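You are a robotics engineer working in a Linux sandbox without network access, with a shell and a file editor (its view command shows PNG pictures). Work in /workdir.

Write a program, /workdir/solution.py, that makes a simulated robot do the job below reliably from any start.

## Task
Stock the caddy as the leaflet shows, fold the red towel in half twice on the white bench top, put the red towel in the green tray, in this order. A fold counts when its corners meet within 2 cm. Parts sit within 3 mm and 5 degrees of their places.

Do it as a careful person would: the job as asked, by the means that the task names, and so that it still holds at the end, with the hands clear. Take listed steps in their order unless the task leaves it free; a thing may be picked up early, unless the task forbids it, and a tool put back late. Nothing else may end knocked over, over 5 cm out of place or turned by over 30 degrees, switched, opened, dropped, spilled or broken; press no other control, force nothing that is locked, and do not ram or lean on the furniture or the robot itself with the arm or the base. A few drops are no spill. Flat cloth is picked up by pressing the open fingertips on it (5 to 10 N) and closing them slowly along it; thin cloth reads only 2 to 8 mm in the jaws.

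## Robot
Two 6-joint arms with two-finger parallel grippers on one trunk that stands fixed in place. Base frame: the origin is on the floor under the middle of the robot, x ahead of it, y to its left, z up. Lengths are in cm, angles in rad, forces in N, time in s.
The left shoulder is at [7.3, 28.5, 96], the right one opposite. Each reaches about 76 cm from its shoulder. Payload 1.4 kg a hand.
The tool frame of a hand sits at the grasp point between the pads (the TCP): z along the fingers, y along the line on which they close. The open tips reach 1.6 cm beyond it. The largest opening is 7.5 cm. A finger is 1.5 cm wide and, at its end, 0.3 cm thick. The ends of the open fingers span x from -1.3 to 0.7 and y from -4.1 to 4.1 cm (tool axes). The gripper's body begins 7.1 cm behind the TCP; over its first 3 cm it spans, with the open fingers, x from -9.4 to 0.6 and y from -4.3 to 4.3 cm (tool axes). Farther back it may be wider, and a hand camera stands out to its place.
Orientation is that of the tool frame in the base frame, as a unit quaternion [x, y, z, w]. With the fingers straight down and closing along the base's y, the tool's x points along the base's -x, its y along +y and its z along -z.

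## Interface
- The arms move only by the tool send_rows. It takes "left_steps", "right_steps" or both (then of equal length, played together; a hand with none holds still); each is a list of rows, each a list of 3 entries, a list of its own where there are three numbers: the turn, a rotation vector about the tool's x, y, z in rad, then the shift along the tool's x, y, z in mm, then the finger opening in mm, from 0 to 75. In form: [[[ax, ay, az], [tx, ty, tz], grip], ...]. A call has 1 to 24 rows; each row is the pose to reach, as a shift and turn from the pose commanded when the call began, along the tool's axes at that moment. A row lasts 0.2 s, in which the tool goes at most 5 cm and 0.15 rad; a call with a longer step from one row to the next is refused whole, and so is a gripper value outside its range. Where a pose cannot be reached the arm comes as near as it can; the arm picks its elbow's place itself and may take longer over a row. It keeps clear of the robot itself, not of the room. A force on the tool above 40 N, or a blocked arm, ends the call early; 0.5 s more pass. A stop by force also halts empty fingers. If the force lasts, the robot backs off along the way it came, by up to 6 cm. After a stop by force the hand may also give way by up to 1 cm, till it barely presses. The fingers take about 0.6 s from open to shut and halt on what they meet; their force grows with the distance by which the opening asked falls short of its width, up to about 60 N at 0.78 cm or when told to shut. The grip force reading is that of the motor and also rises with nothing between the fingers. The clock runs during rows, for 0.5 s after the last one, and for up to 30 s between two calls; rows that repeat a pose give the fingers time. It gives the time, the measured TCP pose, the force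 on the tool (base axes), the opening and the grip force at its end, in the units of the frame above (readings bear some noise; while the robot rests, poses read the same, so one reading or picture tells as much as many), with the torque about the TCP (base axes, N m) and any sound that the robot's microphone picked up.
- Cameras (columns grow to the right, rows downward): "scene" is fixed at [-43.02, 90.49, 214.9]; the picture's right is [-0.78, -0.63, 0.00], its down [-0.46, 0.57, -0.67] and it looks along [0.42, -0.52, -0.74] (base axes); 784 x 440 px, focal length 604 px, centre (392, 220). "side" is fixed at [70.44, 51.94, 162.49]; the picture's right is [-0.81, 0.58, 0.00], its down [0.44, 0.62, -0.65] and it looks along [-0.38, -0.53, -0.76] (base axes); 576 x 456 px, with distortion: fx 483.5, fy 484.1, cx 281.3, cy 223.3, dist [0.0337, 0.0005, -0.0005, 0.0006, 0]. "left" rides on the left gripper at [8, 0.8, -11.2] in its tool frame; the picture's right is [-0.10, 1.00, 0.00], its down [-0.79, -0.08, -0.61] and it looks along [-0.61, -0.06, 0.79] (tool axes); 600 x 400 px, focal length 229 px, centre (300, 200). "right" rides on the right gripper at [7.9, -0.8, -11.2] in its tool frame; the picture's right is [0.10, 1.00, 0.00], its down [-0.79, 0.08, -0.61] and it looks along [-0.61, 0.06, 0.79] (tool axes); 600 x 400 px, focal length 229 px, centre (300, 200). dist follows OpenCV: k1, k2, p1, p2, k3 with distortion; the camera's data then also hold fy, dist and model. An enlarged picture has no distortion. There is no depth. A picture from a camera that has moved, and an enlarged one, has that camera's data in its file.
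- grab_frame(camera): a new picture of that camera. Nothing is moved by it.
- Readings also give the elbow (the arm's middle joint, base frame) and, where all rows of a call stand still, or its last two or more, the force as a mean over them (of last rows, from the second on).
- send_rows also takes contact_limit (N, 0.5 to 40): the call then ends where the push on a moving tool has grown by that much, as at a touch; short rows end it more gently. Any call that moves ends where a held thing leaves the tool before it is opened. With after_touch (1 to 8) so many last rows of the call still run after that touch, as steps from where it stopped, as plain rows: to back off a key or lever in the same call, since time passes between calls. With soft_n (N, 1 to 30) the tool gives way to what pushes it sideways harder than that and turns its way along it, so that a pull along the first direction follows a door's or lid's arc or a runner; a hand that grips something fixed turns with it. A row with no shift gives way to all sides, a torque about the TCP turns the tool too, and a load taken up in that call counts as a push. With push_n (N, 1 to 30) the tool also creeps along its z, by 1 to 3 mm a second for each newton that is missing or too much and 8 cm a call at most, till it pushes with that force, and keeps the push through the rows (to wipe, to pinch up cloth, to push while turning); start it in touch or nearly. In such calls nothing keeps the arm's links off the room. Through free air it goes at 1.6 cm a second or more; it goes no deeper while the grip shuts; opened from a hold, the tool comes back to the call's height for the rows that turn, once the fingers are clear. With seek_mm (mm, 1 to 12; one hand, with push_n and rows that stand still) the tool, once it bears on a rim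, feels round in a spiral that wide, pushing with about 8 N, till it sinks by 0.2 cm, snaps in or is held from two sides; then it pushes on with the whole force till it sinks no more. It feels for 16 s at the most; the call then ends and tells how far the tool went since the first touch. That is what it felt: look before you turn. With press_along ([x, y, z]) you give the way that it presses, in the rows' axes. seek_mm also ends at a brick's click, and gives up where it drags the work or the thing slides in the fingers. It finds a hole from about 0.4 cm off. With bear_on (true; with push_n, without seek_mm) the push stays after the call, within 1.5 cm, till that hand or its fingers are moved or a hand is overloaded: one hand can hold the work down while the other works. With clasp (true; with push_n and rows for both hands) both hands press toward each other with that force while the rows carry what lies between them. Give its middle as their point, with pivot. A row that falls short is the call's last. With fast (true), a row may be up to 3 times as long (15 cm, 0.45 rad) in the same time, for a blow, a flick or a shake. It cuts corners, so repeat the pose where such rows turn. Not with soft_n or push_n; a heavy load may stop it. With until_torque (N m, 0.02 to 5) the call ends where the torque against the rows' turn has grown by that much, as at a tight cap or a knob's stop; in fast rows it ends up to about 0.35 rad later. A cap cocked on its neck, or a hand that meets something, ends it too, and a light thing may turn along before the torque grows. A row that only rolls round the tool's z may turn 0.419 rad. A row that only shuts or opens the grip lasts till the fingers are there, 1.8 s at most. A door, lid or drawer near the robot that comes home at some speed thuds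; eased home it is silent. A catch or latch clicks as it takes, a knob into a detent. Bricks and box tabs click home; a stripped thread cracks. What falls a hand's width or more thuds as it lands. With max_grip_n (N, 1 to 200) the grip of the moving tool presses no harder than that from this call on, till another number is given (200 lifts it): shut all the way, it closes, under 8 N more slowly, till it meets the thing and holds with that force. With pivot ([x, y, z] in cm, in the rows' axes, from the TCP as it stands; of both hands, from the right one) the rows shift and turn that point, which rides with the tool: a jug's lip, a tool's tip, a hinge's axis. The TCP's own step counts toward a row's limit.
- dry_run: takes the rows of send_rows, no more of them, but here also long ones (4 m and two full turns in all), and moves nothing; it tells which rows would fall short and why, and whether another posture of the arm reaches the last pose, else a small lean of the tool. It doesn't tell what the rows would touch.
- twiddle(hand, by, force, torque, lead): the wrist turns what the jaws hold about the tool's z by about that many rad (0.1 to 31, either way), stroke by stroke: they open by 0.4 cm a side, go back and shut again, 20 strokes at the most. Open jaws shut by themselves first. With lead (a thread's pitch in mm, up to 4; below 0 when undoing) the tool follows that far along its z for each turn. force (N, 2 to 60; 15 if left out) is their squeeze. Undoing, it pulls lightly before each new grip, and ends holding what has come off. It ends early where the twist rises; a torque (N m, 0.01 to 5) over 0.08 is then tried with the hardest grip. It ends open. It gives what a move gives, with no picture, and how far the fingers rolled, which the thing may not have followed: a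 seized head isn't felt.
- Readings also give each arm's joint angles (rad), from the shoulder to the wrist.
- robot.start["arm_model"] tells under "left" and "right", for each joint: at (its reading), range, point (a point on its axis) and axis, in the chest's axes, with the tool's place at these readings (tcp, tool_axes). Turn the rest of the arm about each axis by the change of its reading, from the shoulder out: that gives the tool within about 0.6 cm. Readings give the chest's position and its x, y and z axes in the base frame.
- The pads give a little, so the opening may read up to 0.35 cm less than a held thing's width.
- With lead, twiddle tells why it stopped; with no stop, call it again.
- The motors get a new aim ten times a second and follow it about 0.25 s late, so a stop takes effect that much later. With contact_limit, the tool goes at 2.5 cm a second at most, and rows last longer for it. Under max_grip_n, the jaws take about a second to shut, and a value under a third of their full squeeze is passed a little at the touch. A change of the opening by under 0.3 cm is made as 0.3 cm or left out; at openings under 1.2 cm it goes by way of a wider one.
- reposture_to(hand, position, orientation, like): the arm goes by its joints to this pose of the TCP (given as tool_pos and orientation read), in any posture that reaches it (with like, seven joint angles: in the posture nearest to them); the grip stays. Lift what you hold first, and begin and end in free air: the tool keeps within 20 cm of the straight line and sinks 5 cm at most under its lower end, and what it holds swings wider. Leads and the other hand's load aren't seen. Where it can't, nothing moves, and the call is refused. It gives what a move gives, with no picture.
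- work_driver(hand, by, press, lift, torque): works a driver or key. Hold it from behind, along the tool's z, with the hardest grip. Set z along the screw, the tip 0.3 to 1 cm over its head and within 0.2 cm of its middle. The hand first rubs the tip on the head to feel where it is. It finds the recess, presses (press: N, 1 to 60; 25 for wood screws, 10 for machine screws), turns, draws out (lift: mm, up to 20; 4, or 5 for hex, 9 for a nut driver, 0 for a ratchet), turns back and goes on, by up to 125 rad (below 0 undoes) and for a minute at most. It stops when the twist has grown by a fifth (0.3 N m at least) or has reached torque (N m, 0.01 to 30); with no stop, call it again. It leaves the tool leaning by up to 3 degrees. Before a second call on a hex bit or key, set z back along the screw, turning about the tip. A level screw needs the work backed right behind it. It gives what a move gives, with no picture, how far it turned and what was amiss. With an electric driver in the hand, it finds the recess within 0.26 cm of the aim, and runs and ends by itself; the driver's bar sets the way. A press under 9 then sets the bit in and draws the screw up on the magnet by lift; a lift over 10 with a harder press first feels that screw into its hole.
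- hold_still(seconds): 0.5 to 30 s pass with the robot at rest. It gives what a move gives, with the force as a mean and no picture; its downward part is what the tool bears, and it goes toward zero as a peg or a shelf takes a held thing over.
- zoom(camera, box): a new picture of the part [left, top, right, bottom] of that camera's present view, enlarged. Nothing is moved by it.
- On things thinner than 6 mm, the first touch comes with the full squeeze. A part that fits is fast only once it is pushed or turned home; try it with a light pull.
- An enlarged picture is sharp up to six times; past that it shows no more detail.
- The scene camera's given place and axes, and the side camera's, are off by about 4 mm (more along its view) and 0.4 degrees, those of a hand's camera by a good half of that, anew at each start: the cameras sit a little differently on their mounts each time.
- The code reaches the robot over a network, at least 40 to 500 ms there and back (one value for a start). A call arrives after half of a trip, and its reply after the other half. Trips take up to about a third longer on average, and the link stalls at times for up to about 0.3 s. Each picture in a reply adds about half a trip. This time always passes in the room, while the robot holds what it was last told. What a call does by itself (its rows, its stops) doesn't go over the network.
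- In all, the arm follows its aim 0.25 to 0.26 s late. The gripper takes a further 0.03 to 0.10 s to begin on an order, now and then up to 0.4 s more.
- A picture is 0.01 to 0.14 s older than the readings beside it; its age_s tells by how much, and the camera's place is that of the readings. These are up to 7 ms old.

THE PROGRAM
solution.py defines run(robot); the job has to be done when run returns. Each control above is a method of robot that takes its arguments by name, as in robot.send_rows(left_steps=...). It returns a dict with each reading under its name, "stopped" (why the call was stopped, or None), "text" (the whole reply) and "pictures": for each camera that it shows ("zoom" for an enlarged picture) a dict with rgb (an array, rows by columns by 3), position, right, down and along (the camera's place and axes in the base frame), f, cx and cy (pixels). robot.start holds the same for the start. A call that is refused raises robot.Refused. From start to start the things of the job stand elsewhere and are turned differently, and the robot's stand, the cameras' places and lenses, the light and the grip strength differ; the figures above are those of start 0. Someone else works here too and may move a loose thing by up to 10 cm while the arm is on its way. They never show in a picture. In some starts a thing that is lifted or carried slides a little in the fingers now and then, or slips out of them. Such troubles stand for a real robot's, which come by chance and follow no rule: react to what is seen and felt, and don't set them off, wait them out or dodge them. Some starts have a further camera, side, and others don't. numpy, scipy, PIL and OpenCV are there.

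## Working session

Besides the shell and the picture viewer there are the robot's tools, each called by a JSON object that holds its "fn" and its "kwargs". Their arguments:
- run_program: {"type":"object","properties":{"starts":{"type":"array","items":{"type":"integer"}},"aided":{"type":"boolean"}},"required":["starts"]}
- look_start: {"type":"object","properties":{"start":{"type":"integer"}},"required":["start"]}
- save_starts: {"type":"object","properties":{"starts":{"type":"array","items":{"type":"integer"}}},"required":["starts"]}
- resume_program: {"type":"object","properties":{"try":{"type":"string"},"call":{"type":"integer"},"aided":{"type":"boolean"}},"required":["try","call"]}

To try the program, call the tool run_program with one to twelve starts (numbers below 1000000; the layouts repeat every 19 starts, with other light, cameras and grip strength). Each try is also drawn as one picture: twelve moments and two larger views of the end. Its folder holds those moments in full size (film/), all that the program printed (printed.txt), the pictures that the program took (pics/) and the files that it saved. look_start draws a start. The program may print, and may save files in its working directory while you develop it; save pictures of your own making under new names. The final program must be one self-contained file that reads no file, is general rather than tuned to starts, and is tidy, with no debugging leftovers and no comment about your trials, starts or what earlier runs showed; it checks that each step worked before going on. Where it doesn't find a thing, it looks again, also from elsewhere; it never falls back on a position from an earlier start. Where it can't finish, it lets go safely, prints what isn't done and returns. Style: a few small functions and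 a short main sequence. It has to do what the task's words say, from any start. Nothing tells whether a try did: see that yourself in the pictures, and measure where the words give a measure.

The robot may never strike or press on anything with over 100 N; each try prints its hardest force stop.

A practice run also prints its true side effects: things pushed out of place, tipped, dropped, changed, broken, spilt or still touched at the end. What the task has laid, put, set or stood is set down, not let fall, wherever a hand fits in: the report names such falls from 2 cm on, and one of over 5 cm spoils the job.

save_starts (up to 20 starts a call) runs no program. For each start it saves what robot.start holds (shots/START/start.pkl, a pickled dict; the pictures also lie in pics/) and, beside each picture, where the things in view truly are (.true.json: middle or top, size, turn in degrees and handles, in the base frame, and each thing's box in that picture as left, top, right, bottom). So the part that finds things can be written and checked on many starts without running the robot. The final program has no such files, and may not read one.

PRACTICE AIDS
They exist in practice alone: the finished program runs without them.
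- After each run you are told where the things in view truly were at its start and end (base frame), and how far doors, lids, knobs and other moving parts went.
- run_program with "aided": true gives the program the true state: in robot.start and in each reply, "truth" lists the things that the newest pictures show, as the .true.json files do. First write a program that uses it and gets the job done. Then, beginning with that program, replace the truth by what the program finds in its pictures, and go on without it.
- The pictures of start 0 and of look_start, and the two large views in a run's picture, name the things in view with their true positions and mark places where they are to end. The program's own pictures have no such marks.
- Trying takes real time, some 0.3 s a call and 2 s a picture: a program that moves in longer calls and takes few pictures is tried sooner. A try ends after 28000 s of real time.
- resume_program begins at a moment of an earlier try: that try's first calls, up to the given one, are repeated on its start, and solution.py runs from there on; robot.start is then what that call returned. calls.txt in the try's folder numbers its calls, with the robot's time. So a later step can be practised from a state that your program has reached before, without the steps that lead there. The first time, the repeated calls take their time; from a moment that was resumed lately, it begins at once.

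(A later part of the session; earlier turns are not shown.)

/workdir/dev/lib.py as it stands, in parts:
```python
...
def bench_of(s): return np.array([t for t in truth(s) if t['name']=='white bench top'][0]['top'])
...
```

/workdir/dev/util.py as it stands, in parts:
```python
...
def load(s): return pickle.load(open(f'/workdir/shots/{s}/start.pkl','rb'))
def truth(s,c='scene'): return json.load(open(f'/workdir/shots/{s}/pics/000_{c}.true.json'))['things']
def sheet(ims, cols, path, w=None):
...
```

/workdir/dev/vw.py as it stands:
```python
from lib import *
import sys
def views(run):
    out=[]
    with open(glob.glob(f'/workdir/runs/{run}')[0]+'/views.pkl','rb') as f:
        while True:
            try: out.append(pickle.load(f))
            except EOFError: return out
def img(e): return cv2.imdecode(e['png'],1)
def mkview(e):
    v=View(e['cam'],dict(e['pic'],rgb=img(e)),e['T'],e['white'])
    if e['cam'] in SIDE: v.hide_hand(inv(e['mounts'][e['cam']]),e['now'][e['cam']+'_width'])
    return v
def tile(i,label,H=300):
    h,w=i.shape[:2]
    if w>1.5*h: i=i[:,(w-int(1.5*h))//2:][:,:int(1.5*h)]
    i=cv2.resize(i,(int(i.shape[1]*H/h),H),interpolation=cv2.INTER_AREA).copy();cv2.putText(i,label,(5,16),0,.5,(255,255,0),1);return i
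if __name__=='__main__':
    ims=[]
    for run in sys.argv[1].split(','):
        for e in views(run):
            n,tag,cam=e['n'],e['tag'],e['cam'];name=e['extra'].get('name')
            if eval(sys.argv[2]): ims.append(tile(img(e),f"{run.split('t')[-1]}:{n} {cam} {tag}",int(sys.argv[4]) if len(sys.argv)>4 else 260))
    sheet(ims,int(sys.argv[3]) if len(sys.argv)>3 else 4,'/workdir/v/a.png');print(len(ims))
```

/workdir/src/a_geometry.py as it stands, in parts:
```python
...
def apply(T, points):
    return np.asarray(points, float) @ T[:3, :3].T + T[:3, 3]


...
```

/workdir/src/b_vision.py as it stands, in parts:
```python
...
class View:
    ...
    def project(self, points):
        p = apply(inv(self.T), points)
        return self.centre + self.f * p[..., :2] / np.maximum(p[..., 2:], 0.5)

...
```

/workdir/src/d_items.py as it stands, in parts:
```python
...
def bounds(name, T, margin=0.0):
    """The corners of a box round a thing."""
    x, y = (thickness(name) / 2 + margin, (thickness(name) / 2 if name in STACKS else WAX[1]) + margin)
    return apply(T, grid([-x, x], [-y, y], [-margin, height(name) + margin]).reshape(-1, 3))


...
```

```bash
cd /workdir/dev && python3 -c "
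from lib import *
for s in range(19):
    t=[t for c in ('scene','side','left') for t in (truth(s,c) if glob.glob(f'/workdir/shots/{s}/pics/000_{c}.true.json') else []) if t['name']=='red towel'][0]
    if s<2: print(t)
    C=np.array(t['own_corners']);B=bench_of(s)
    print(s,(C-[*B[:2],74]).round(1).tolist(),t['lies_open'],t['top_z'],[round(norm(C[i]-C[(i+1)%4]),1) for i in range(4)])
print([t for t in truth(0) if 'tray' in t['name']])
"; for s in 14 4 2 18; do echo == $s; grep -v '^ *$' ../runs/005_start$s/printed.txt | cut -c1-200 | head -16; done
```

```text
{'name': 'red towel', 'centre': [45.8, -2.7, 75.9], 'corners': [[34.5, 2.8, 74.3], [35.0, -15.9, 74.3], [56.1, -11.5, 75.5], [54.1, 3.3, 76.1]], 'top_z': 79.5, 'own_corners': [[34.5, 2.8, 74.3], [49.3, 1.8, 74.3], [60.0, -5.6, 77.5], [35.0, -15.9, 74.3]], 'lies_open': 0.35, 'box': [325, 191, 409, 252]}
0 [[-22.1, 5.8, 0.3], [-7.3, 4.8, 0.3], [3.4, -2.6, 3.5], [-21.6, -12.9, 0.3]] 0.35 79.5 [np.float64(14.8), np.float64(13.4), np.float64(27.2), np.float64(18.7)]
{'name': 'red towel', 'centre': [42.1, 13.9, 75.9], 'corners': [[30.0, 15.1, 74.3], [38.6, -2.9, 74.3], [55.1, 11.0, 75.5], [46.1, 23.5, 75.9]], 'top_z': 79.8, 'own_corners': [[30.0, 15.1, 74.3], [43.8, 19.6, 74.3], [55.7, 18.1, 77.5], [38.6, -2.9, 74.3]], 'lies_open': 0.35, 'box': [313, 216, 380, 254]}
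1 [[-26.6, 3.1, 0.3], [-12.8, 7.6, 0.3], [-0.9, 6.1, 3.5], [-18.0, -14.9, 0.3]] 0.35 79.8 [np.float64(14.5), np.float64(12.4), np.float64(27.3), np.float64(19.9)]
2 [[-24.8, 11.9, 0.3], [-11.7, 6.4, 0.3], [-3.2, -5.1, 2.8], [-30.5, -8.3, 0.3]] 0.37 79.5 [np.float64(14.2), np.float64(14.5), np.float64(27.6), np.float64(21.0)]
3 [[-32.2, 4.6, 0.3], [-18.5, 9.7, 0.4], [-6.9, 9.3, 3.2], [-22.4, -12.8, 0.3]] 0.35 79.7 [np.float64(14.6), np.float64(11.9), np.float64(27.1), np.float64(20.0)]
4 [[-28.0, 4.7, 0.3], [-13.6, 5.5, 0.3], [-2.1, 0.5, 2.8], [-25.0, -14.5, 0.3]] 0.35 80.1 [np.float64(14.4), np.float64(12.8), np.float64(27.5), np.float64(19.4)]
5 [[-28.8, -0.7, 0.3], [-14.3, -1.1, 0.3], [-3.2, -7.4, 2.7], [-27.4, -20.5, 0.3]] 0.35 79.8 [np.float64(14.5), np.float64(13.0), np.float64(27.6), np.float64(19.8)]
6 [[-25.7, 5.8, 0.3], [-11.5, 7.2, 0.3], [0.1, 2.8, 2.4], [-22.1, -12.5, 0.3]] 0.34 80.1 [np.float64(14.3), np.float64(12.6), np.float64(27.0), np.float64(18.7)]
7 [[-31.2, 3.2, 0.3], [-17.1, 6.5, 0.3], [-4.8, 4.1, 2.9], [-23.9, -14.9, 0.3]] 0.35 79.5 [np.float64(14.5), np.float64(12.8), np.float64(27.1), np.float64(19.5)]
8 [[-23.6, -5.3, 0.3], [-9.4, -1.3, 0.3], [2.9, -3.6, 2.3], [-17.0, -21.4, 0.3]] 0.34 79.6 [np.float64(14.8), np.float64(12.7), np.float64(26.8), np.float64(17.4)]
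9 [[-21.3, 0.5, 0.3], [-6.7, -0.6, 0.3], [4.5, -7.8, 2.7], [-20.5, -18.1, 0.9]] 0.34 79.5 [np.float64(14.6), np.float64(13.5), np.float64(27.1), np.float64(18.6)]
10 [[-29.5, 6.4, 0.3], [-15.4, 9.6, 0.3], [-3.2, 6.9, 2.7], [-22.8, -11.6, 0.3]] 0.34 79.7 [np.float64(14.5), np.float64(12.7), np.float64(27.1), np.float64(19.2)]
11 [[-28.4, 7.0, 0.3], [-13.7, 8.5, 0.3], [-1.7, 3.8, 2.2], [-24.5, -11.3, 0.3]] 0.35 79.9 [np.float64(14.8), np.float64(13.0), np.float64(27.4), np.float64(18.7)]
12 [[-29.1, 12.6, 0.3], [-15.7, 7.3, 0.5], [-7.4, -3.9, 2.4], [-34.6, -7.1, 0.3]] 0.37 79.7 [np.float64(14.4), np.float64(14.1), np.float64(27.5), np.float64(20.5)]
13 [[-21.1, 10.6, 0.3], [-8.1, 5.0, 0.4], [-0.4, -6.8, 3.5], [-27.9, -9.1, 0.3]] 0.37 79.5 [np.float64(14.2), np.float64(14.4), np.float64(27.8), np.float64(20.8)]
14 [[-27.2, 10.3, 0.3], [-12.8, 8.2, 0.3], [-2.5, 0.6, 2.7], [-27.9, -8.4, 0.3]] 0.34 79.6 [np.float64(14.6), np.float64(13.0), np.float64(27.1), np.float64(18.7)]
15 [[-23.0, 12.2, 0.3], [-8.8, 7.8, 0.5], [0.1, -2.2, 2.5], [-26.6, -6.5, 0.3]] 0.36 79.6 [np.float64(14.9), np.float64(13.5), np.float64(27.1), np.float64(19.0)]
16 [[-32.5, 4.3, 0.3], [-18.4, 7.6, 0.3], [-6.0, 4.7, 2.8], [-25.8, -13.9, 0.3]] 0.35 79.5 [np.float64(14.5), np.float64(13.0), np.float64(27.3), np.float64(19.4)]
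17 [[-29.0, 2.9, 0.3], [-14.3, 2.3, 0.3], [-3.9, -4.6, 1.5], [-28.5, -14.4, 0.3]] 0.34 80.0 [np.float64(14.7), np.float64(12.5), np.float64(26.5), np.float64(17.3)]
18 [[-29.5, 2.0, 0.3], [-15.0, 6.9, 0.3], [-3.2, 3.4, 2.9], [-24.5, -12.3, 0.3]] 0.34 79.9 [np.float64(15.3), np.float64(12.6), np.float64(26.6), np.float64(15.1)]
[{'name': 'green tray', 'top': [39.6, 33.0, 74.4], 'size': [21.0, 28.0], 'yaw': -90.0}, {'name': 'green tray', 'centre': [39.6, 33.0, 76.0], 'size': [22.0, 29.0, 4.0], 'yaw': -90.0, 'tilt': 0, 'foot_top_z': [74.0, 78.0], 'box': [226, 252, 354, 362]}]
== 14
[27 64 p11] layout 14 off [-0.43 -0.03 -0.25] [-0.62 -0.31 -0.02 -1.81  1.26 -0.22 -0.68  0.1  -0.12] [-0.57  0.17  0.36  2.55  1.11  4.66  0.7  -0.14  0.19]
[44 94 p18] start w 7.5 7.5 [[39.2, 17.4, 74.3], [53.6, 15.2, 74.3], [63.8, 7.5, 76.7], [38.4, -1.3, 74.3]] 0.34 79.6
[61 151 p18]   pinch left 74.92 [73.99 74.01] [ 0.75 -0.37  0.01] 0.42
[67 176 p18]   pinch right 75.06 [74.65 74.68] [1.85 0.99 0.58] 0.32
[72 203 p21] hang1 w 0.38 0.3 [[34.6, 25.9, 104.9], [34.9, 25.3, 78.5], [36.2, -6.4, 76.5], [35.9, -4.2, 102.0]] 0.27 105.3
[78 228 p22] laid1 w 0.38 0.29 [[65.5, 25.1, 78.4], [42.5, 30.1, 74.3], [40.5, -8.4, 74.7], [64.2, -3.7, 74.4]] 0.6 79.0
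[86 251 p25] flat1 w 7.5 7.5 [[69.2, 23.8, 77.1], [42.5, 30.2, 74.3], [40.4, -8.4, 74.8], [65.6, -2.2, 75.2]] 0.62 78.6
[98 281 p25]   pinch left 74.02 [74.01 74.01] [ 0.32 -0.27 -0.  ] 0.34
[105 303 p25]   pinch right 74.41 [74.36 74.4 ] [0.7  0.29 0.38] 0.38
[106 314 p28] lift2 w 0.34 0.38 [[69.3, 24.2, 76.5], [41.8, 29.8, 76.4], [39.4, -9.4, 76.1], [63.9, -4.7, 75.2]] 0.63 78.2
[110 334 p31] hang2 w 0.34 0.38 [[28.0, 28.2, 79.3], [33.9, 26.3, 103.8], [34.7, -5.0, 102.9], [33.0, -6.0, 77.3]] 0.24 104.7
[114 357 p35] half w 0.34 0.38 [[31.5, 30.8, 74.3], [50.7, 26.0, 85.1], [50.6, -5.3, 84.2], [35.6, -7.5, 74.3]] 0.47 86.0
[120 388 p38] fold1 held w 0.34 0.38 [[31.5, 30.7, 74.3], [33.7, 27.4, 74.8], [36.1, -4.8, 75.2], [35.4, -7.4, 74.3]] 0.38 78.2
[137 440 p41] fold1 w 7.48 7.5 [[30.6, 30.5, 74.3], [32.5, 23.3, 75.9], [33.1, -2.5, 74.7], [35.4, -7.5, 74.3]] 0.42 77.8
[148 472 p41]   pinch left 74.33 [74.34 74.35] [ 0.43 -0.8   0.36] 0.86
[148 482 p43] lift3 w 0.83 7.5 [[30.9, 32.0, 74.9], [32.5, 25.0, 78.0], [32.3, 1.0, 74.7], [34.1, -4.5, 74.3]] 0.38 79.6
== 4
[28 64 p11] layout 4 off [-0.28  0.09  0.07] [-0.14  0.19  0.18  0.65  1.35  2.2   0.2  -0.28  0.1 ] [ 0.4  -0.1   0.07  0.67 -1.11 -0.7   0.    0.19 -0.05]
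[43 92 p18] start w 7.5 7.5 [[33.3, 6.8, 74.3], [47.7, 7.6, 74.3], [59.2, 2.6, 76.8], [36.3, -12.4, 74.3]] 0.35 80.1
[58 145 p18]   pinch left 74.94 [74.22 74.21] [ 1.48 -0.77  0.06] 0.69
[67 189 p18]   pinch right 74.92 [74.4 74.4] [1.06 1.05 0.36] 0.44
[72 211 p21] hang1 w 0.37 0.39 [[30.2, 21.6, 104.1], [24.8, 20.1, 77.9], [31.4, -12.5, 78.4], [31.1, -8.7, 103.2]] 0.26 104.2
[78 234 p22] laid1 w 0.37 0.39 [[58.3, 21.1, 75.0], [33.4, 23.1, 74.3], [35.1, -14.2, 74.4], [59.4, -9.4, 74.5]] 0.6 77.6
[86 257 p25] flat1 w 7.5 7.47 [[60.3, 19.8, 76.3], [33.3, 23.2, 74.3], [34.9, -14.1, 74.4], [59.6, -9.1, 76.7]] 0.6 77.4
[97 280 p25]   pinch left 74.41 [74.39 74.39] [ 0.56 -0.21  0.54] 0.41
[101 292 p25] STOP stopped in row 4 (right hand): the held thing left the tool; the commanded pose is now the measured one
[101 292 p25]   pinch right 74.37 [74.35 74.37] [-0.24 -0.4   0.6 ] 1.15
[102 300 p28] lift2 w 0.3 0.09 [[59.8, 20.3, 76.3], [35.5, 23.6, 77.1], [34.8, -14.1, 74.4], [59.6, -9.1, 76.7]] 0.61 78.6
[106 317 p31] hang2 w 0.3 0.09 [[23.4, 18.9, 78.0], [29.8, 21.9, 104.3], [23.3, 1.0, 74.5], [53.0, 2.8, 74.4]] 0.43 105.2
[110 332 p35] half w 0.3 0.09 [[27.7, 18.5, 74.3], [46.7, 21.8, 85.9], [23.3, 1.0, 74.5], [52.9, 2.9, 74.4]] 0.46 86.7
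[115 353 p38] fold1 held w 0.3 0.09 [[27.9, 17.9, 74.3], [30.9, 21.4, 74.8], [23.3, 1.0, 74.5], [52.9, 2.9, 74.4]] 0.45 79.8
[124 378 p41] fold1 w 7.5 7.47 [[28.5, 18.0, 74.3], [28.7, 20.5, 75.3], [23.2, 1.2, 74.5], [52.6, 3.0, 74.4]] 0.45 79.7
[133 409 p41]   pinch left 75.75 [75.71 75.79] [ 0.26 -0.07  1.74] 1.2
== 2
[32 69 p11] layout 2 off [-0.2  -0.11 -0.13] [ 0.25  0.31 -0.01  1.29 -0.25 -1.17 -0.02  0.14  0.03] [-0.49 -0.13  0.34 -0.62  1.89  1.55 -0.17 -0.3  -0.2 ]
[51 105 p18] start w 7.5 7.5 [[46.7, 23.8, 74.3], [59.8, 18.3, 74.3], [68.3, 6.8, 76.8], [41.0, 3.6, 74.3]] 0.37 79.5
[71 160 p18]   pinch left 75.04 [74.27 74.29] [ 1.19 -0.75  0.19] 0.7
[81 212 p18]   pinch right 74.99 [74.15 74.18] [1.74 1.16 0.07] 0.35
[86 240 p21] hang1 w 0.66 0.33 [[40.8, 31.0, 103.4], [34.1, 30.9, 82.2], [44.9, -0.1, 74.5], [40.6, 1.2, 102.0]] 0.27 105.5
[93 267 p22] laid1 w 0.64 0.31 [[70.1, 31.3, 74.6], [49.0, 19.4, 77.6], [49.1, -0.7, 74.3], [69.4, 2.0, 74.8]] 0.51 78.6
[108 308 p25] flat1 w 7.5 7.44 [[72.3, 30.5, 74.4], [49.0, 19.2, 77.2], [49.2, -0.7, 74.3], [71.9, 2.7, 75.0]] 0.53 78.8
[120 333 p25] STOP stopped in row 6 (left hand): the held thing left the tool; the commanded pose is now the measured one
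[120 333 p25]   pinch left 74.46 [74.46 74.43] [-0.1  -0.07  0.78] 0.81
[126 352 p25] STOP stopped in row 6 (right hand): the held thing left the tool; the commanded pose is now the measured one
[126 352 p25]   pinch right 74.89 [74.46 74.53] [0.03 0.34 0.73] 1.21
[127 371 p28] lift2 w 0.24 0.31 [[71.5, 31.1, 74.3], [50.0, 18.9, 79.0], [50.6, -0.4, 74.3], [70.9, 0.8, 75.1]] 0.5 80.0
[133 398 p31] hang2 w 0.22 0.31 [[44.7, 28.0, 74.9], [36.1, 33.4, 85.4], [39.1, 5.5, 100.8], [37.4, 6.3, 83.2]] 0.15 106.4
[138 425 p35] half w 0.22 0.31 [[46.9, 28.5, 74.7], [46.0, 31.4, 74.4], [55.8, 5.4, 82.5], [46.7, 5.6, 74.3]] 0.27 88.1
[144 452 p38] fold1 held w 0.22 0.31 [[46.6, 28.1, 74.2], [44.5, 31.1, 74.3], [50.9, 8.3, 74.9], [48.6, 6.1, 74.3]] 0.25 79.9
[155 482 p41] fold1 w 7.5 7.48 [[47.6, 30.0, 74.9], [46.4, 33.2, 74.3], [50.3, 10.5, 74.9], [48.4, 7.9, 74.3]] 0.26 80.9
== 18
[35 64 p12] layout 18 off [ 0.28 -0.08  0.  ] [ 0.2   0.43  0.15  0.78  0.34  0.28  0.12 -0.06 -0.03] [ 0.2  -0.34 -0.37 -0.72 -0.7  -1.8  -0.33  0.12  0.16]
[54 95 p19] start w 7.5 7.5 [[22.4, 8.9, 74.3], [36.9, 13.8, 74.3], [48.7, 10.3, 76.9], [27.4, -5.4, 74.3]] 0.34 79.9
[63 104 p19]   pinch left 85.84 [85.7 85.7] [-0.24  0.32 11.65] 3.5
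[68 111 p19]   pinch right 84.61 [82.57 82.57] [1.31 1.06 4.9 ] 0.0
[70 119 p22] hang1 w 0.0 0.0 [[22.4, 8.9, 74.3], [36.9, 13.8, 74.3], [48.7, 10.3, 76.9], [27.4, -5.4, 74.3]] 0.34 79.9
[73 125 p23] laid1 w 0.0 0.0 [[22.4, 8.9, 74.3], [36.9, 13.8, 74.3], [48.7, 10.3, 76.9], [27.4, -5.4, 74.3]] 0.34 79.9
[81 154 p26] flat1 w 7.5 7.5 [[22.3, 9.0, 74.3], [36.9, 13.8, 74.3], [48.7, 10.3, 76.9], [27.4, -5.6, 74.3]] 0.34 79.9
[90 188 p26] STOP stopped in row 6 (left hand): the held thing left the tool; the commanded pose is now the measured one
[90 188 p26]   pinch left 75.45 [75.23 75.21] [6.8  0.71 1.35] 1.4
[92 199 p26]   pinch right 76.95 [76.93 76.88] [ -2.84 -37.13   2.9 ] 3.9
[97 231 p29] lift2 w 0.72 0.0 [[17.3, 12.1, 74.3], [33.9, 12.6, 74.7], [42.8, 10.4, 74.3], [22.2, -5.7, 74.3]] 0.33 80.4
[104 265 p32] hang2 w 0.53 0.0 [[20.6, 29.3, 94.4], [26.1, 18.5, 77.6], [20.3, 23.9, 79.8], [20.5, 28.1, 85.7]] 0.13 106.3
[109 288 p36] half w 0.5 0.0 [[37.3, 31.8, 78.4], [28.0, 18.8, 74.3], [25.7, 23.5, 74.4], [30.2, 27.1, 74.3]] 0.2 88.3
[116 323 p39] fold1 held w 0.53 0.0 [[35.0, 31.3, 76.6], [31.8, 17.4, 74.4], [27.4, 19.2, 74.3], [30.4, 27.7, 74.3]] 0.23 81.3
[126 348 p42] fold1 w 7.47 7.45 [[34.8, 31.4, 76.3], [31.9, 17.4, 74.3], [27.4, 19.2, 74.3], [30.4, 27.7, 74.3]] 0.25 81.3
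[136 383 p42] STOP stopped in row 3 (left hand): the held thing left the tool; the commanded pose is now the measured one
```

```bash
cd /workdir/dev && python3 -c "
from vw import *
D=[]
for s in (13,14,4,2,18):
    for e in views(f'005_start{s}'):
        for t in e['truth'] or []:
            if t['name']=='red towel':
                C=np.array(t['own_corners']);D.append([norm(C[i]-C[j]) for i,j in ((0,1),(1,2),(2,3),(3,0),(0,2),(1,3))])
print(np.sort(np.unique(np.round(D,1),axis=0),0)[-6:])
ims=[]
for s in (14,4):
    for e in views(f'005_start{s}'):
        if e['tag'] in('start','flat1','fold1') and e['cam']=='left':
            ims.append(img(e))
sheet(ims,3,'../v/a.png')
"
```

```text
[[26.4 37.3 29.4 33.9 42.6 40.6]
 [26.8 37.3 29.5 34.6 42.7 41. ]
 [27.2 37.8 29.6 36.7 42.7 41.6]
 [27.3 38.5 29.7 38.3 43.  41.7]
 [27.6 38.7 29.7 38.3 43.3 41.8]
 [28.  39.4 29.8 38.5 45.1 42.4]]
```

View /workdir/v/a.png

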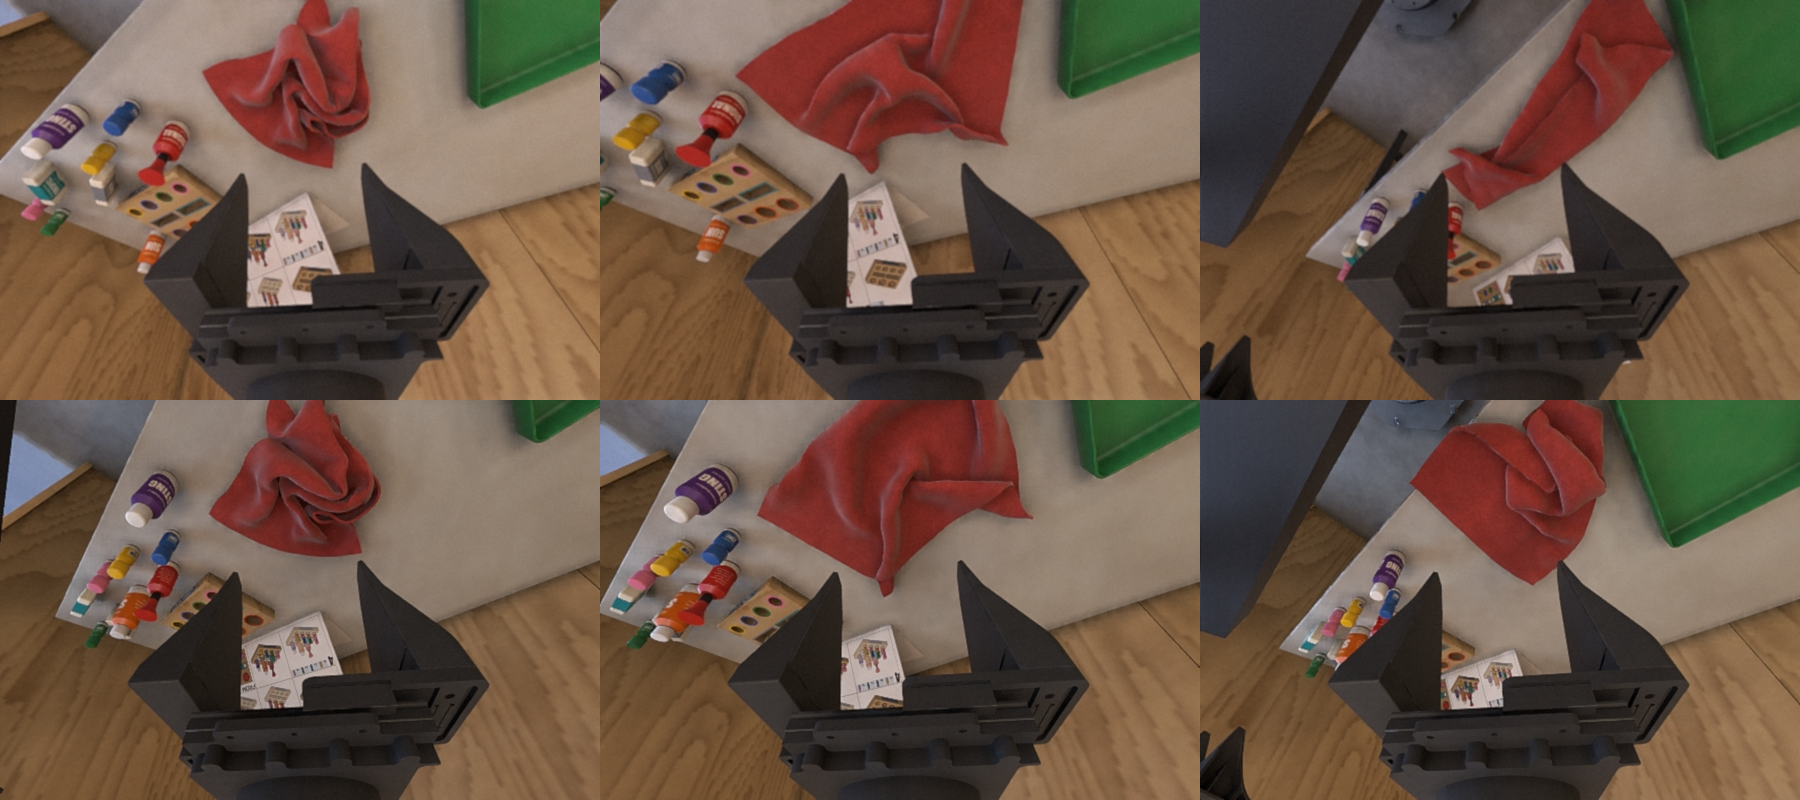

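```bash
cd /workdir/runs && grep -h STOP 005_*/printed.txt | sed 's/^\[[^]]*\] //; s/[0-9.]\+/N/g' | sort | uniq -c | cut -c1-330; grep -h seek 005_start0/printed.txt | head -2 | cut -c1-500; sed -n 60,66p 005_start0/calls.txt | cut -c1-250; grep -v '^ *$' 005_start7/printed.txt | cut -c1-170 | head -40; python3 - <<E
import pickle
f=open('005_start7/views.pkl','rb')
for i in range(20): e=pickle.load(f)
print(e['now'].keys());print(e['now']['text'][:1500])
E
```

```text
      5 STOP stopped in row N (left hand): the held thing left the tool; the commanded pose is now the measured one
      4 STOP stopped in row N (right hand): it sank and bears again, or is held from two sides; the commanded pose is now the measured one
     25 STOP stopped in row N (right hand): the force on the tool changed by as much as was asked; the commanded pose now lies on the row's line, as far along as the tool got
      4 STOP stopped in row N (right hand): the force on the tool passed its limit at N N (the readings are from after the stop); the commanded pose is now the measured one
      5 STOP stopped in row N (right hand): the held thing left the tool; the commanded pose is now the measured one
[168 256 p21]   seek [ 0.75 -0.48 -2.38] (array([-0.2 , -0.1 , -2.15]), 1) t: 168.2 left_tool_pos: [23.54, 39.12, 101.92] left_orientation: [-0.213, 0.97, 0.005, 0.118] left_ft_force: [-0.3, 0.8, -0.8] left_mean force: [-0.05, 0.19, -0.04] left_moment: [-0.02, 0.0, -0.04] left_width: 7.49 left_gripper_force: 0.2 left_joint angles: [-0.513, -0.314, 0.0, 1.916, 1.307, 1.513,
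[236 379 p32]   seek [ 0.3   0.2  -2.18] (array([-0.4 ,  0.1 , -2.15]), 3) t: 235.9 left_tool_pos: [23.55, 39.05, 101.92] left_orientation: [-0.213, 0.97, 0.005, 0.118] left_ft_force: [0.3, 0.0, 0.0] left_mean force: [-0.17, 0.37, 0.16] left_moment: [0.0, 0.0, -0.02] left_width: 7.49 left_gripper_force: 0.1 left_joint angles: [-0.51, -0.314, 0.0, 1.918, 1.307, 1.513, -0.07
60 72.0 s send_rows
61 72.9 s send_rows
62 73.8 s send_rows
63 74.7 s send_rows
64 75.6 s send_rows
65 76.5 s send_rows
66 77.3 s send_rows
[33 72 p11] layout 7 off [ 0.25 -0.17 -0.15] [-0.15  0.15 -0.01 -1.43 -0.2   4.5  -0.09 -0.02  0.01] [-0.01 -0.08  0.08 -0.78  0.07 -1.93 -0.06  0.03  0.03]
[58 111 p17] spray gripped 3.44 21.7 (array([ 33.2 , -12.93,  74.05]), 144.0, 0) [ 33.2  -12.83  74.  ]
[66 129 p18]   settle [ 0.16 -0.18 -0.15] [-0.03 -0.31 -0.05]
[68 132 p18]   settle [-0.04 -0.06  0.04] [-0.14 -0.17 -0.04]
[70 135 p18]   settle [-0.07  0.02 -0.06] [-0.11 -0.05  0.07]
[71 137 p18]   settle [ 0.14 -0.02  0.2 ] [-0.12 -0.3   0.08]
[71 139 p19]   hover true miss (array([-0.1 ,  0.1 , -0.15]), (101.0, 1)) F [3.4, 1.2, -0.1]
[74 142 p19]   down [-0.07 -0.16 -1.79] [-0.1  -0.1  -1.75] F [0.1, 0.1, 0.3]
[78 150 p20]   placed (array([-0.1 ,  0.  , -2.25]), (100.0, 0))
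[89 167 p22] lotion gripped 4.43 22.8 (array([ 25.28, -56.11,  74.  ]), 258.0, 0) [ 25.18 -56.11  74.  ]
[98 186 p23]   settle [ 0.54 -0.15  0.39] [ 0.05 -1.28 -0.06]
[100 190 p23]   settle [-0.02  0.06 -0.19] [-0.06 -1.15 -0.03]
[102 193 p23]   settle [ 0.04 -0.02  0.08] [-0.06 -1.15 -0.03]
[102 195 p24]   hover true miss (array([ 0.3, -0. ,  0.3]), (-10.0, 1)) F [-7.4, 0.8, -1.7]
[104 200 p24] STOP stopped in row 5 (right hand): the force on the tool changed by as much as was asked; the commanded pose now lies on the row's line, as far along as th
[104 200 p24]   down [ 0.91  0.04 -0.33] [ 1.1 -0.  -0. ] F [2.6, 0.3, 0.4]
[123 239 p25]   seek [ 2.01  0.01 -0.59] (array([ 1.1, -0. , -0.1]), 7) t: 122.7 left_tool_pos: [23.72, 39.52, 101.88] left_orientation: [-0.254, 0.96, 0.02, 0.116] left_
[127 247 p26]   placed (array([-4.4 ,  0.01, -3.8 ]), (0.0, 90))
[140 266 p28] horn gripped 0.0 30.1 (array([ 34.54, -34.33,  71.05]), -10.0, 77) [ 27.75 -32.22  74.  ]
[148 275 p29]   settle [ 4.69 -0.16  4.92] [ 7.22 -6.94 -3.64]
[151 278 p29]   settle [-0.02  0.11  0.02] [ 7.22 -6.95 -3.64]
[153 281 p29]   settle [0.02 0.07 0.12] [ 7.3  -7.17 -3.71]
[155 283 p29]   settle [-0.02 -0.01  0.04] [ 7.4  -7.11 -3.72]
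[155 285 p30]   hover true miss (array([-20.03, -10.65,  -6.65]), (-10.0, 77)) F [0.1, 0.0, 1.5]
[157 287 p30] STOP stopped in row 2 (right hand): the force on the tool changed by as much as was asked; the commanded pose now lies on the row's line, as far along as th
[157 287 p30]   down [-0.02  0.02  0.64] [-20.03 -10.65  -5.95] F [-3.6, -0.3, -0.5]
[179 325 p31]   seek [ 0.37  0.34 -4.88] (array([-20.03, -10.65,  -5.95]), 77) t: 178.6 left_tool_pos: [23.7, 39.5, 101.87] left_orientation: [-0.254, 0.96, 0.02, 0.116] 
[184 334 p32]   placed (array([-20.03, -10.65,  -5.95]), (-10.0, 77))
[197 353 p34] grey gripped 2.17 23.0 (array([ 28.51, -45.22,  74.05]), 1.0, 2) [ 29.21 -45.12  74.  ]
[205 378 p35]   settle [ 0.38 -0.63 -0.11] [-1.45  0.09  1.25]
[206 381 p35]   settle [ 0.37 -0.52 -0.1 ] [-1.48  0.08  2.  ]
[208 383 p35]   settle [ 0.34 -0.43 -0.07] [-2.02 -0.24  2.6 ]
[209 387 p35]   settle [-0.08  0.49  1.89] [-2.94 -0.24  2.11]
[209 389 p36]   hover true miss (array([-0.1 , -0.1 , -1.45]), (-1.0, 25)) F [3.1, 2.2, 3.0]
[211 393 p36]   down [ 0.03 -0.41 -1.22] [-0.   -0.1  -0.75] F [6.2, 0.6, 6.1]
[216 402 p37]   placed (array([-0.2 ,  0.3 , -1.15]), (1.0, 18))
[228 417 p39] teal gripped 2.17 22.4 (array([ 43.71, -46.56,  74.05]), 270.0, 0) [ 43.71 -47.26  74.  ]
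[237 438 p40]   settle [ 0.2  -1.72  0.32] [-0.88 -2.05  0.95]
[239 441 p40]   settle [ 0.23 -1.21  0.03] [-1.18 -3.33  1.69]
[241 445 p40]   settle [ 0.22 -0.69 -0.35] [-1.73 -4.54  2.02]
dict_keys(['stopped', 'text', 't', 'left_tool_pos', 'left_orientation', 'left_ft_force', 'left_moment', 'left_width', 'left_gripper_force', 'left_joint angles', 'left_elbow', 'right_tool_pos', 'right_orientation', 'right_ft_force', 'right_moment', 'right_width', 'right_gripper_force', 'right_joint angles', 'right_elbow', "right joints allow a turn about the tool's z of", 'chest position', 'chest axes', 'truth'])
t: 78.2
left_tool_pos: [23.72, 39.53, 101.89]
left_orientation: [-0.255, 0.96, 0.019, 0.116]
left_ft_force: [0.4, 0.4, 0.7]
left_moment: [0.01, -0.01, 0.0]
left_width: 7.5
left_gripper_force: 0.0
left_joint angles: [-0.513, -0.304, 0.0, 1.911, 1.299, 1.552, 0.009]
left_elbow: [0.8, 27.09, 121.21]
right_tool_pos: [54.3, -37.6, 92.78]
right_orientation: [0.103, 0.981, -0.013, 0.165]
right_ft_force: [-6.0, 1.0, -2.7]
right_moment: [0.01, -0.13, 0.01]
right_width: 4.52
right_gripper_force: 0.0
right_joint angles: [-0.157, 0.752, 0.0, 0.991, 1.065, 1.58, 0.052]
right_elbow: [25.8, -33.08, 115.3]
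right joints allow a turn about the tool's z of: [2.094, -2.094]
chest position: [-0.02, 0.02, 96.01]
chest axes: [[1.0, 0.0, 0.0], [0.0, 1.0, 0.0], [0.0, 0.0, 1.0]]
```

```bash
cd /workdir/dev && python3 vw.py 005_start0 "tag in ('low','grip','hover') and name in ('spray','lotion','horn','grey')" 3 380
```

```text
12
```

View /workdir/v/a.png

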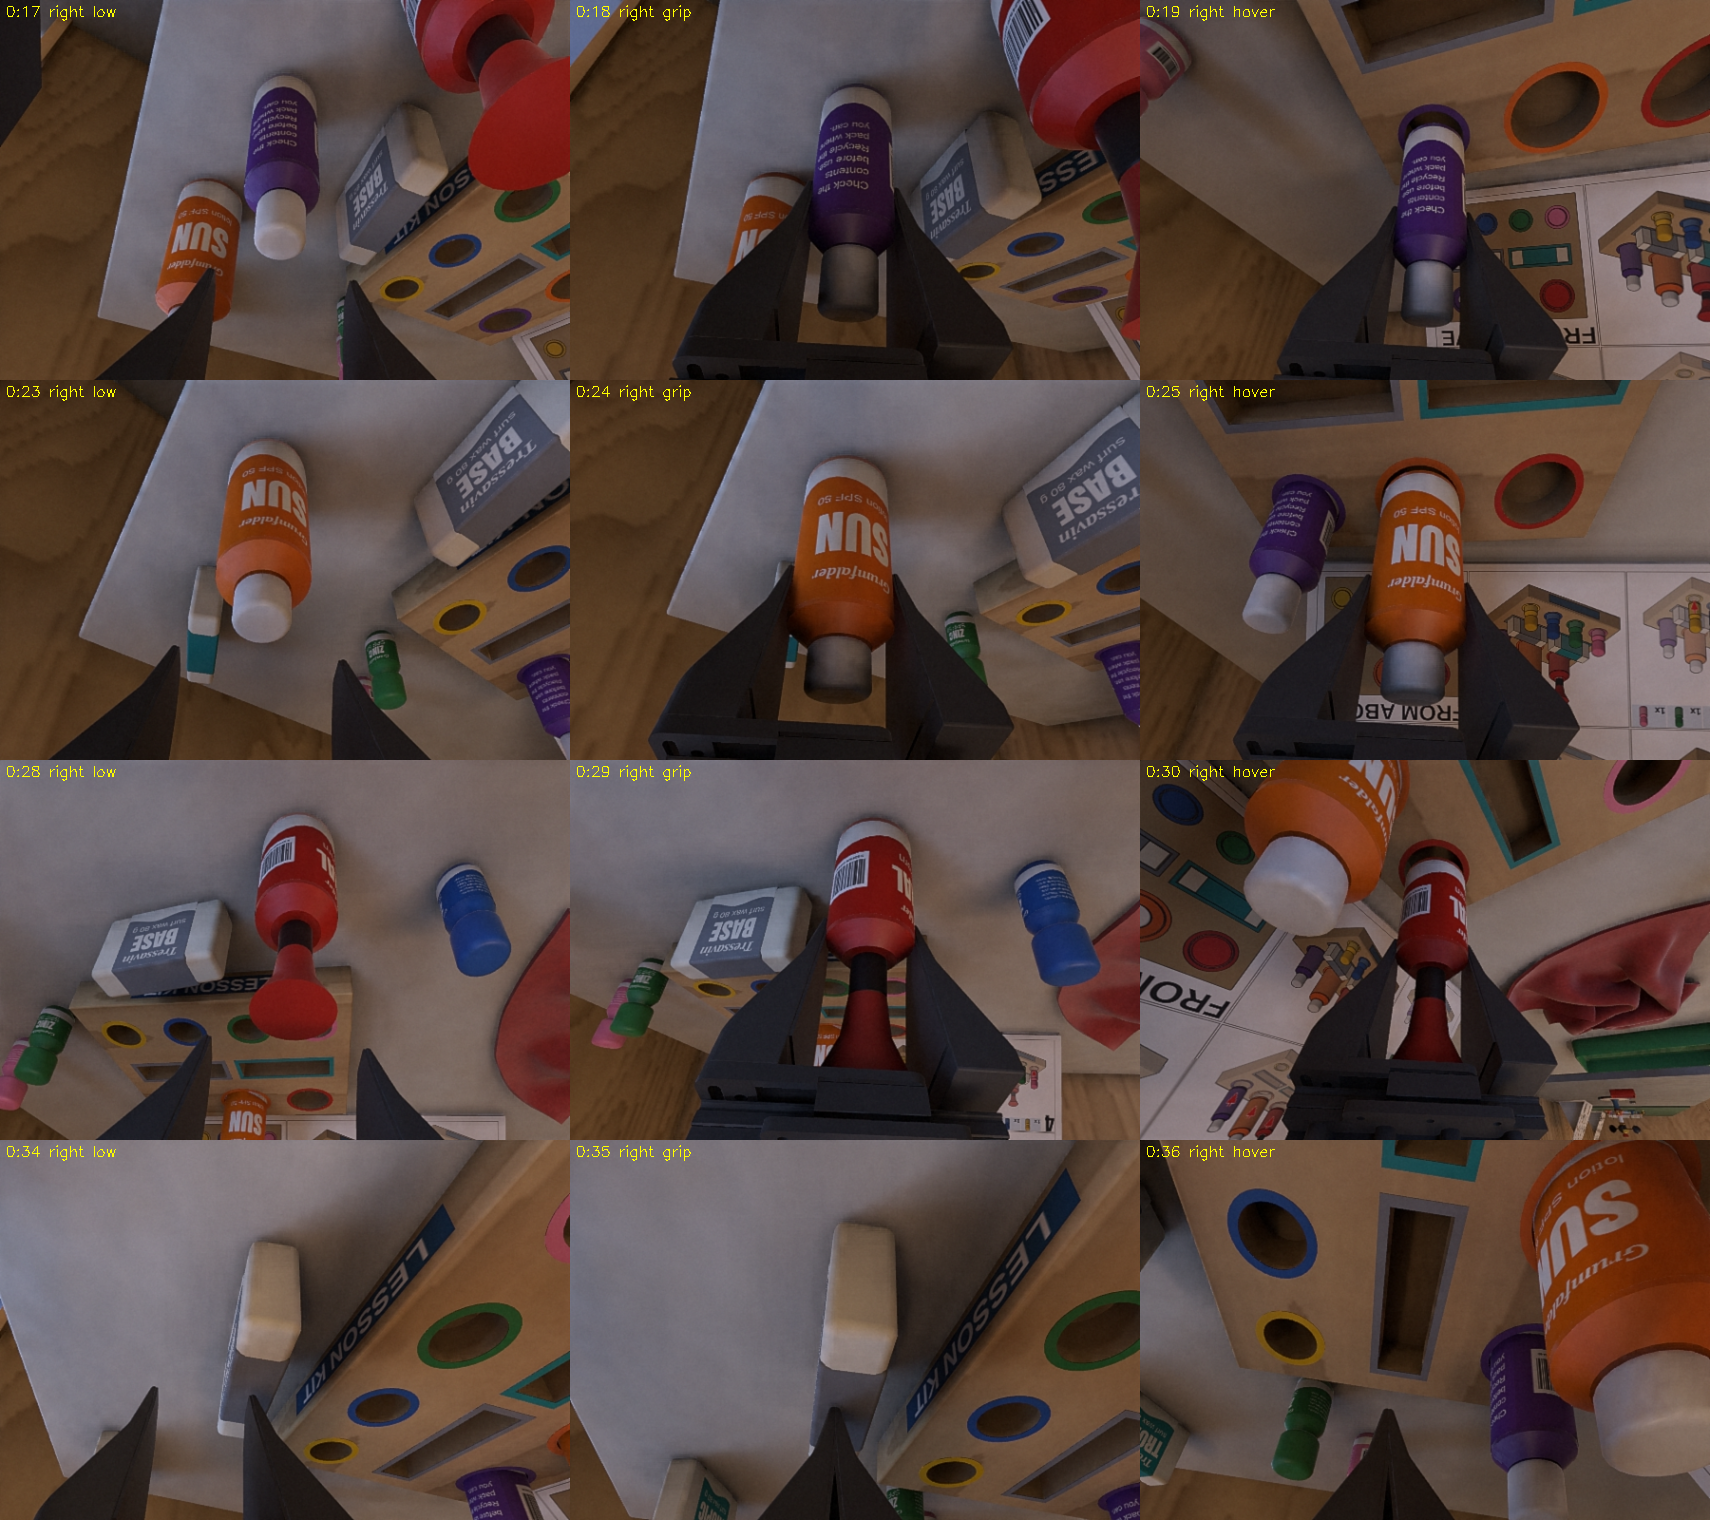

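```bash
cd /workdir/dev && cat > prof2.py <<'E'
from vw import *
KIND={'horn':'signal horn','lotion':'sun lotion bottle','spray':'sting spray can','teal':'lesson wax block','grey':'lesson wax block'}
def tpose(e,name,near):
    off=e['extra']['off'];c=[t for t in e['truth'] or [] if t['name']==KIND.get(name,'face zinc stick')]
    if not c: return None
    t=min(c,key=lambda t:norm(apply(off,t['centre'])[:2]-near[:2]))
    return t,apply(off,t['centre'])
if __name__=='__main__':
    print([(t['name'],t['size']) for t in truth(0,'side') if 'size' in t])
    # unrolled side views: project the picture on the upright plane through the axis, and on the near meridian
    ims=[]
    for name in ('spray','lotion','horn','blue','teal'):
        k=0
        for s in (0,9,12,3,7):
            for e in views(f'005_start{s}'):
                if e['tag']=='low' and e['extra']['name']==name and k<2:
                    T=e['extra']['things'][name];t,c=tpose(e,name,T[:3,3])
                    if t['tilt']>1 or norm(c[:2]-T[:2,3])>.3: continue
                    v=mkview(e);uv=v.project(bounds(name,T,.3));a=np.maximum(uv.min(0).astype(int),0);b=uv.max(0).astype(int)
                    i=img(e)[a[1]:b[1],a[0]:b[0]];f=480/i.shape[0];ims.append(cv2.resize(np.clip(i*1.4,0,255).astype(np.uint8),None,fx=f,fy=f,interpolation=cv2.INTER_CUBIC)[:,:340]);k+=1
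    sheet(ims,5,'../v/a.png')
E
python3 prof2.py
```

```text
[('signal horn', [4.0, 4.0, 12.5]), ('sun lotion bottle', [4.5, 4.5, 12.0]), ('sting spray can', [3.5, 3.5, 10.9]), ('lesson wax block', [8.2, 2.2, 5.5]), ('lesson wax block', [8.2, 2.2, 5.5]), ('face zinc stick', [2.6, 2.6, 7.1]), ('face zinc stick', [2.6, 2.6, 7.1]), ('face zinc stick', [2.6, 2.6, 7.1]), ('face zinc stick', [2.6, 2.6, 7.1]), ('white bench top', [138.0, 72.0]), ('green tray', [21.0, 28.0]), ('green tray', [22.0, 29.0, 4.0]), ('lesson caddy', [22.0, 19.0, 3.0])]
```

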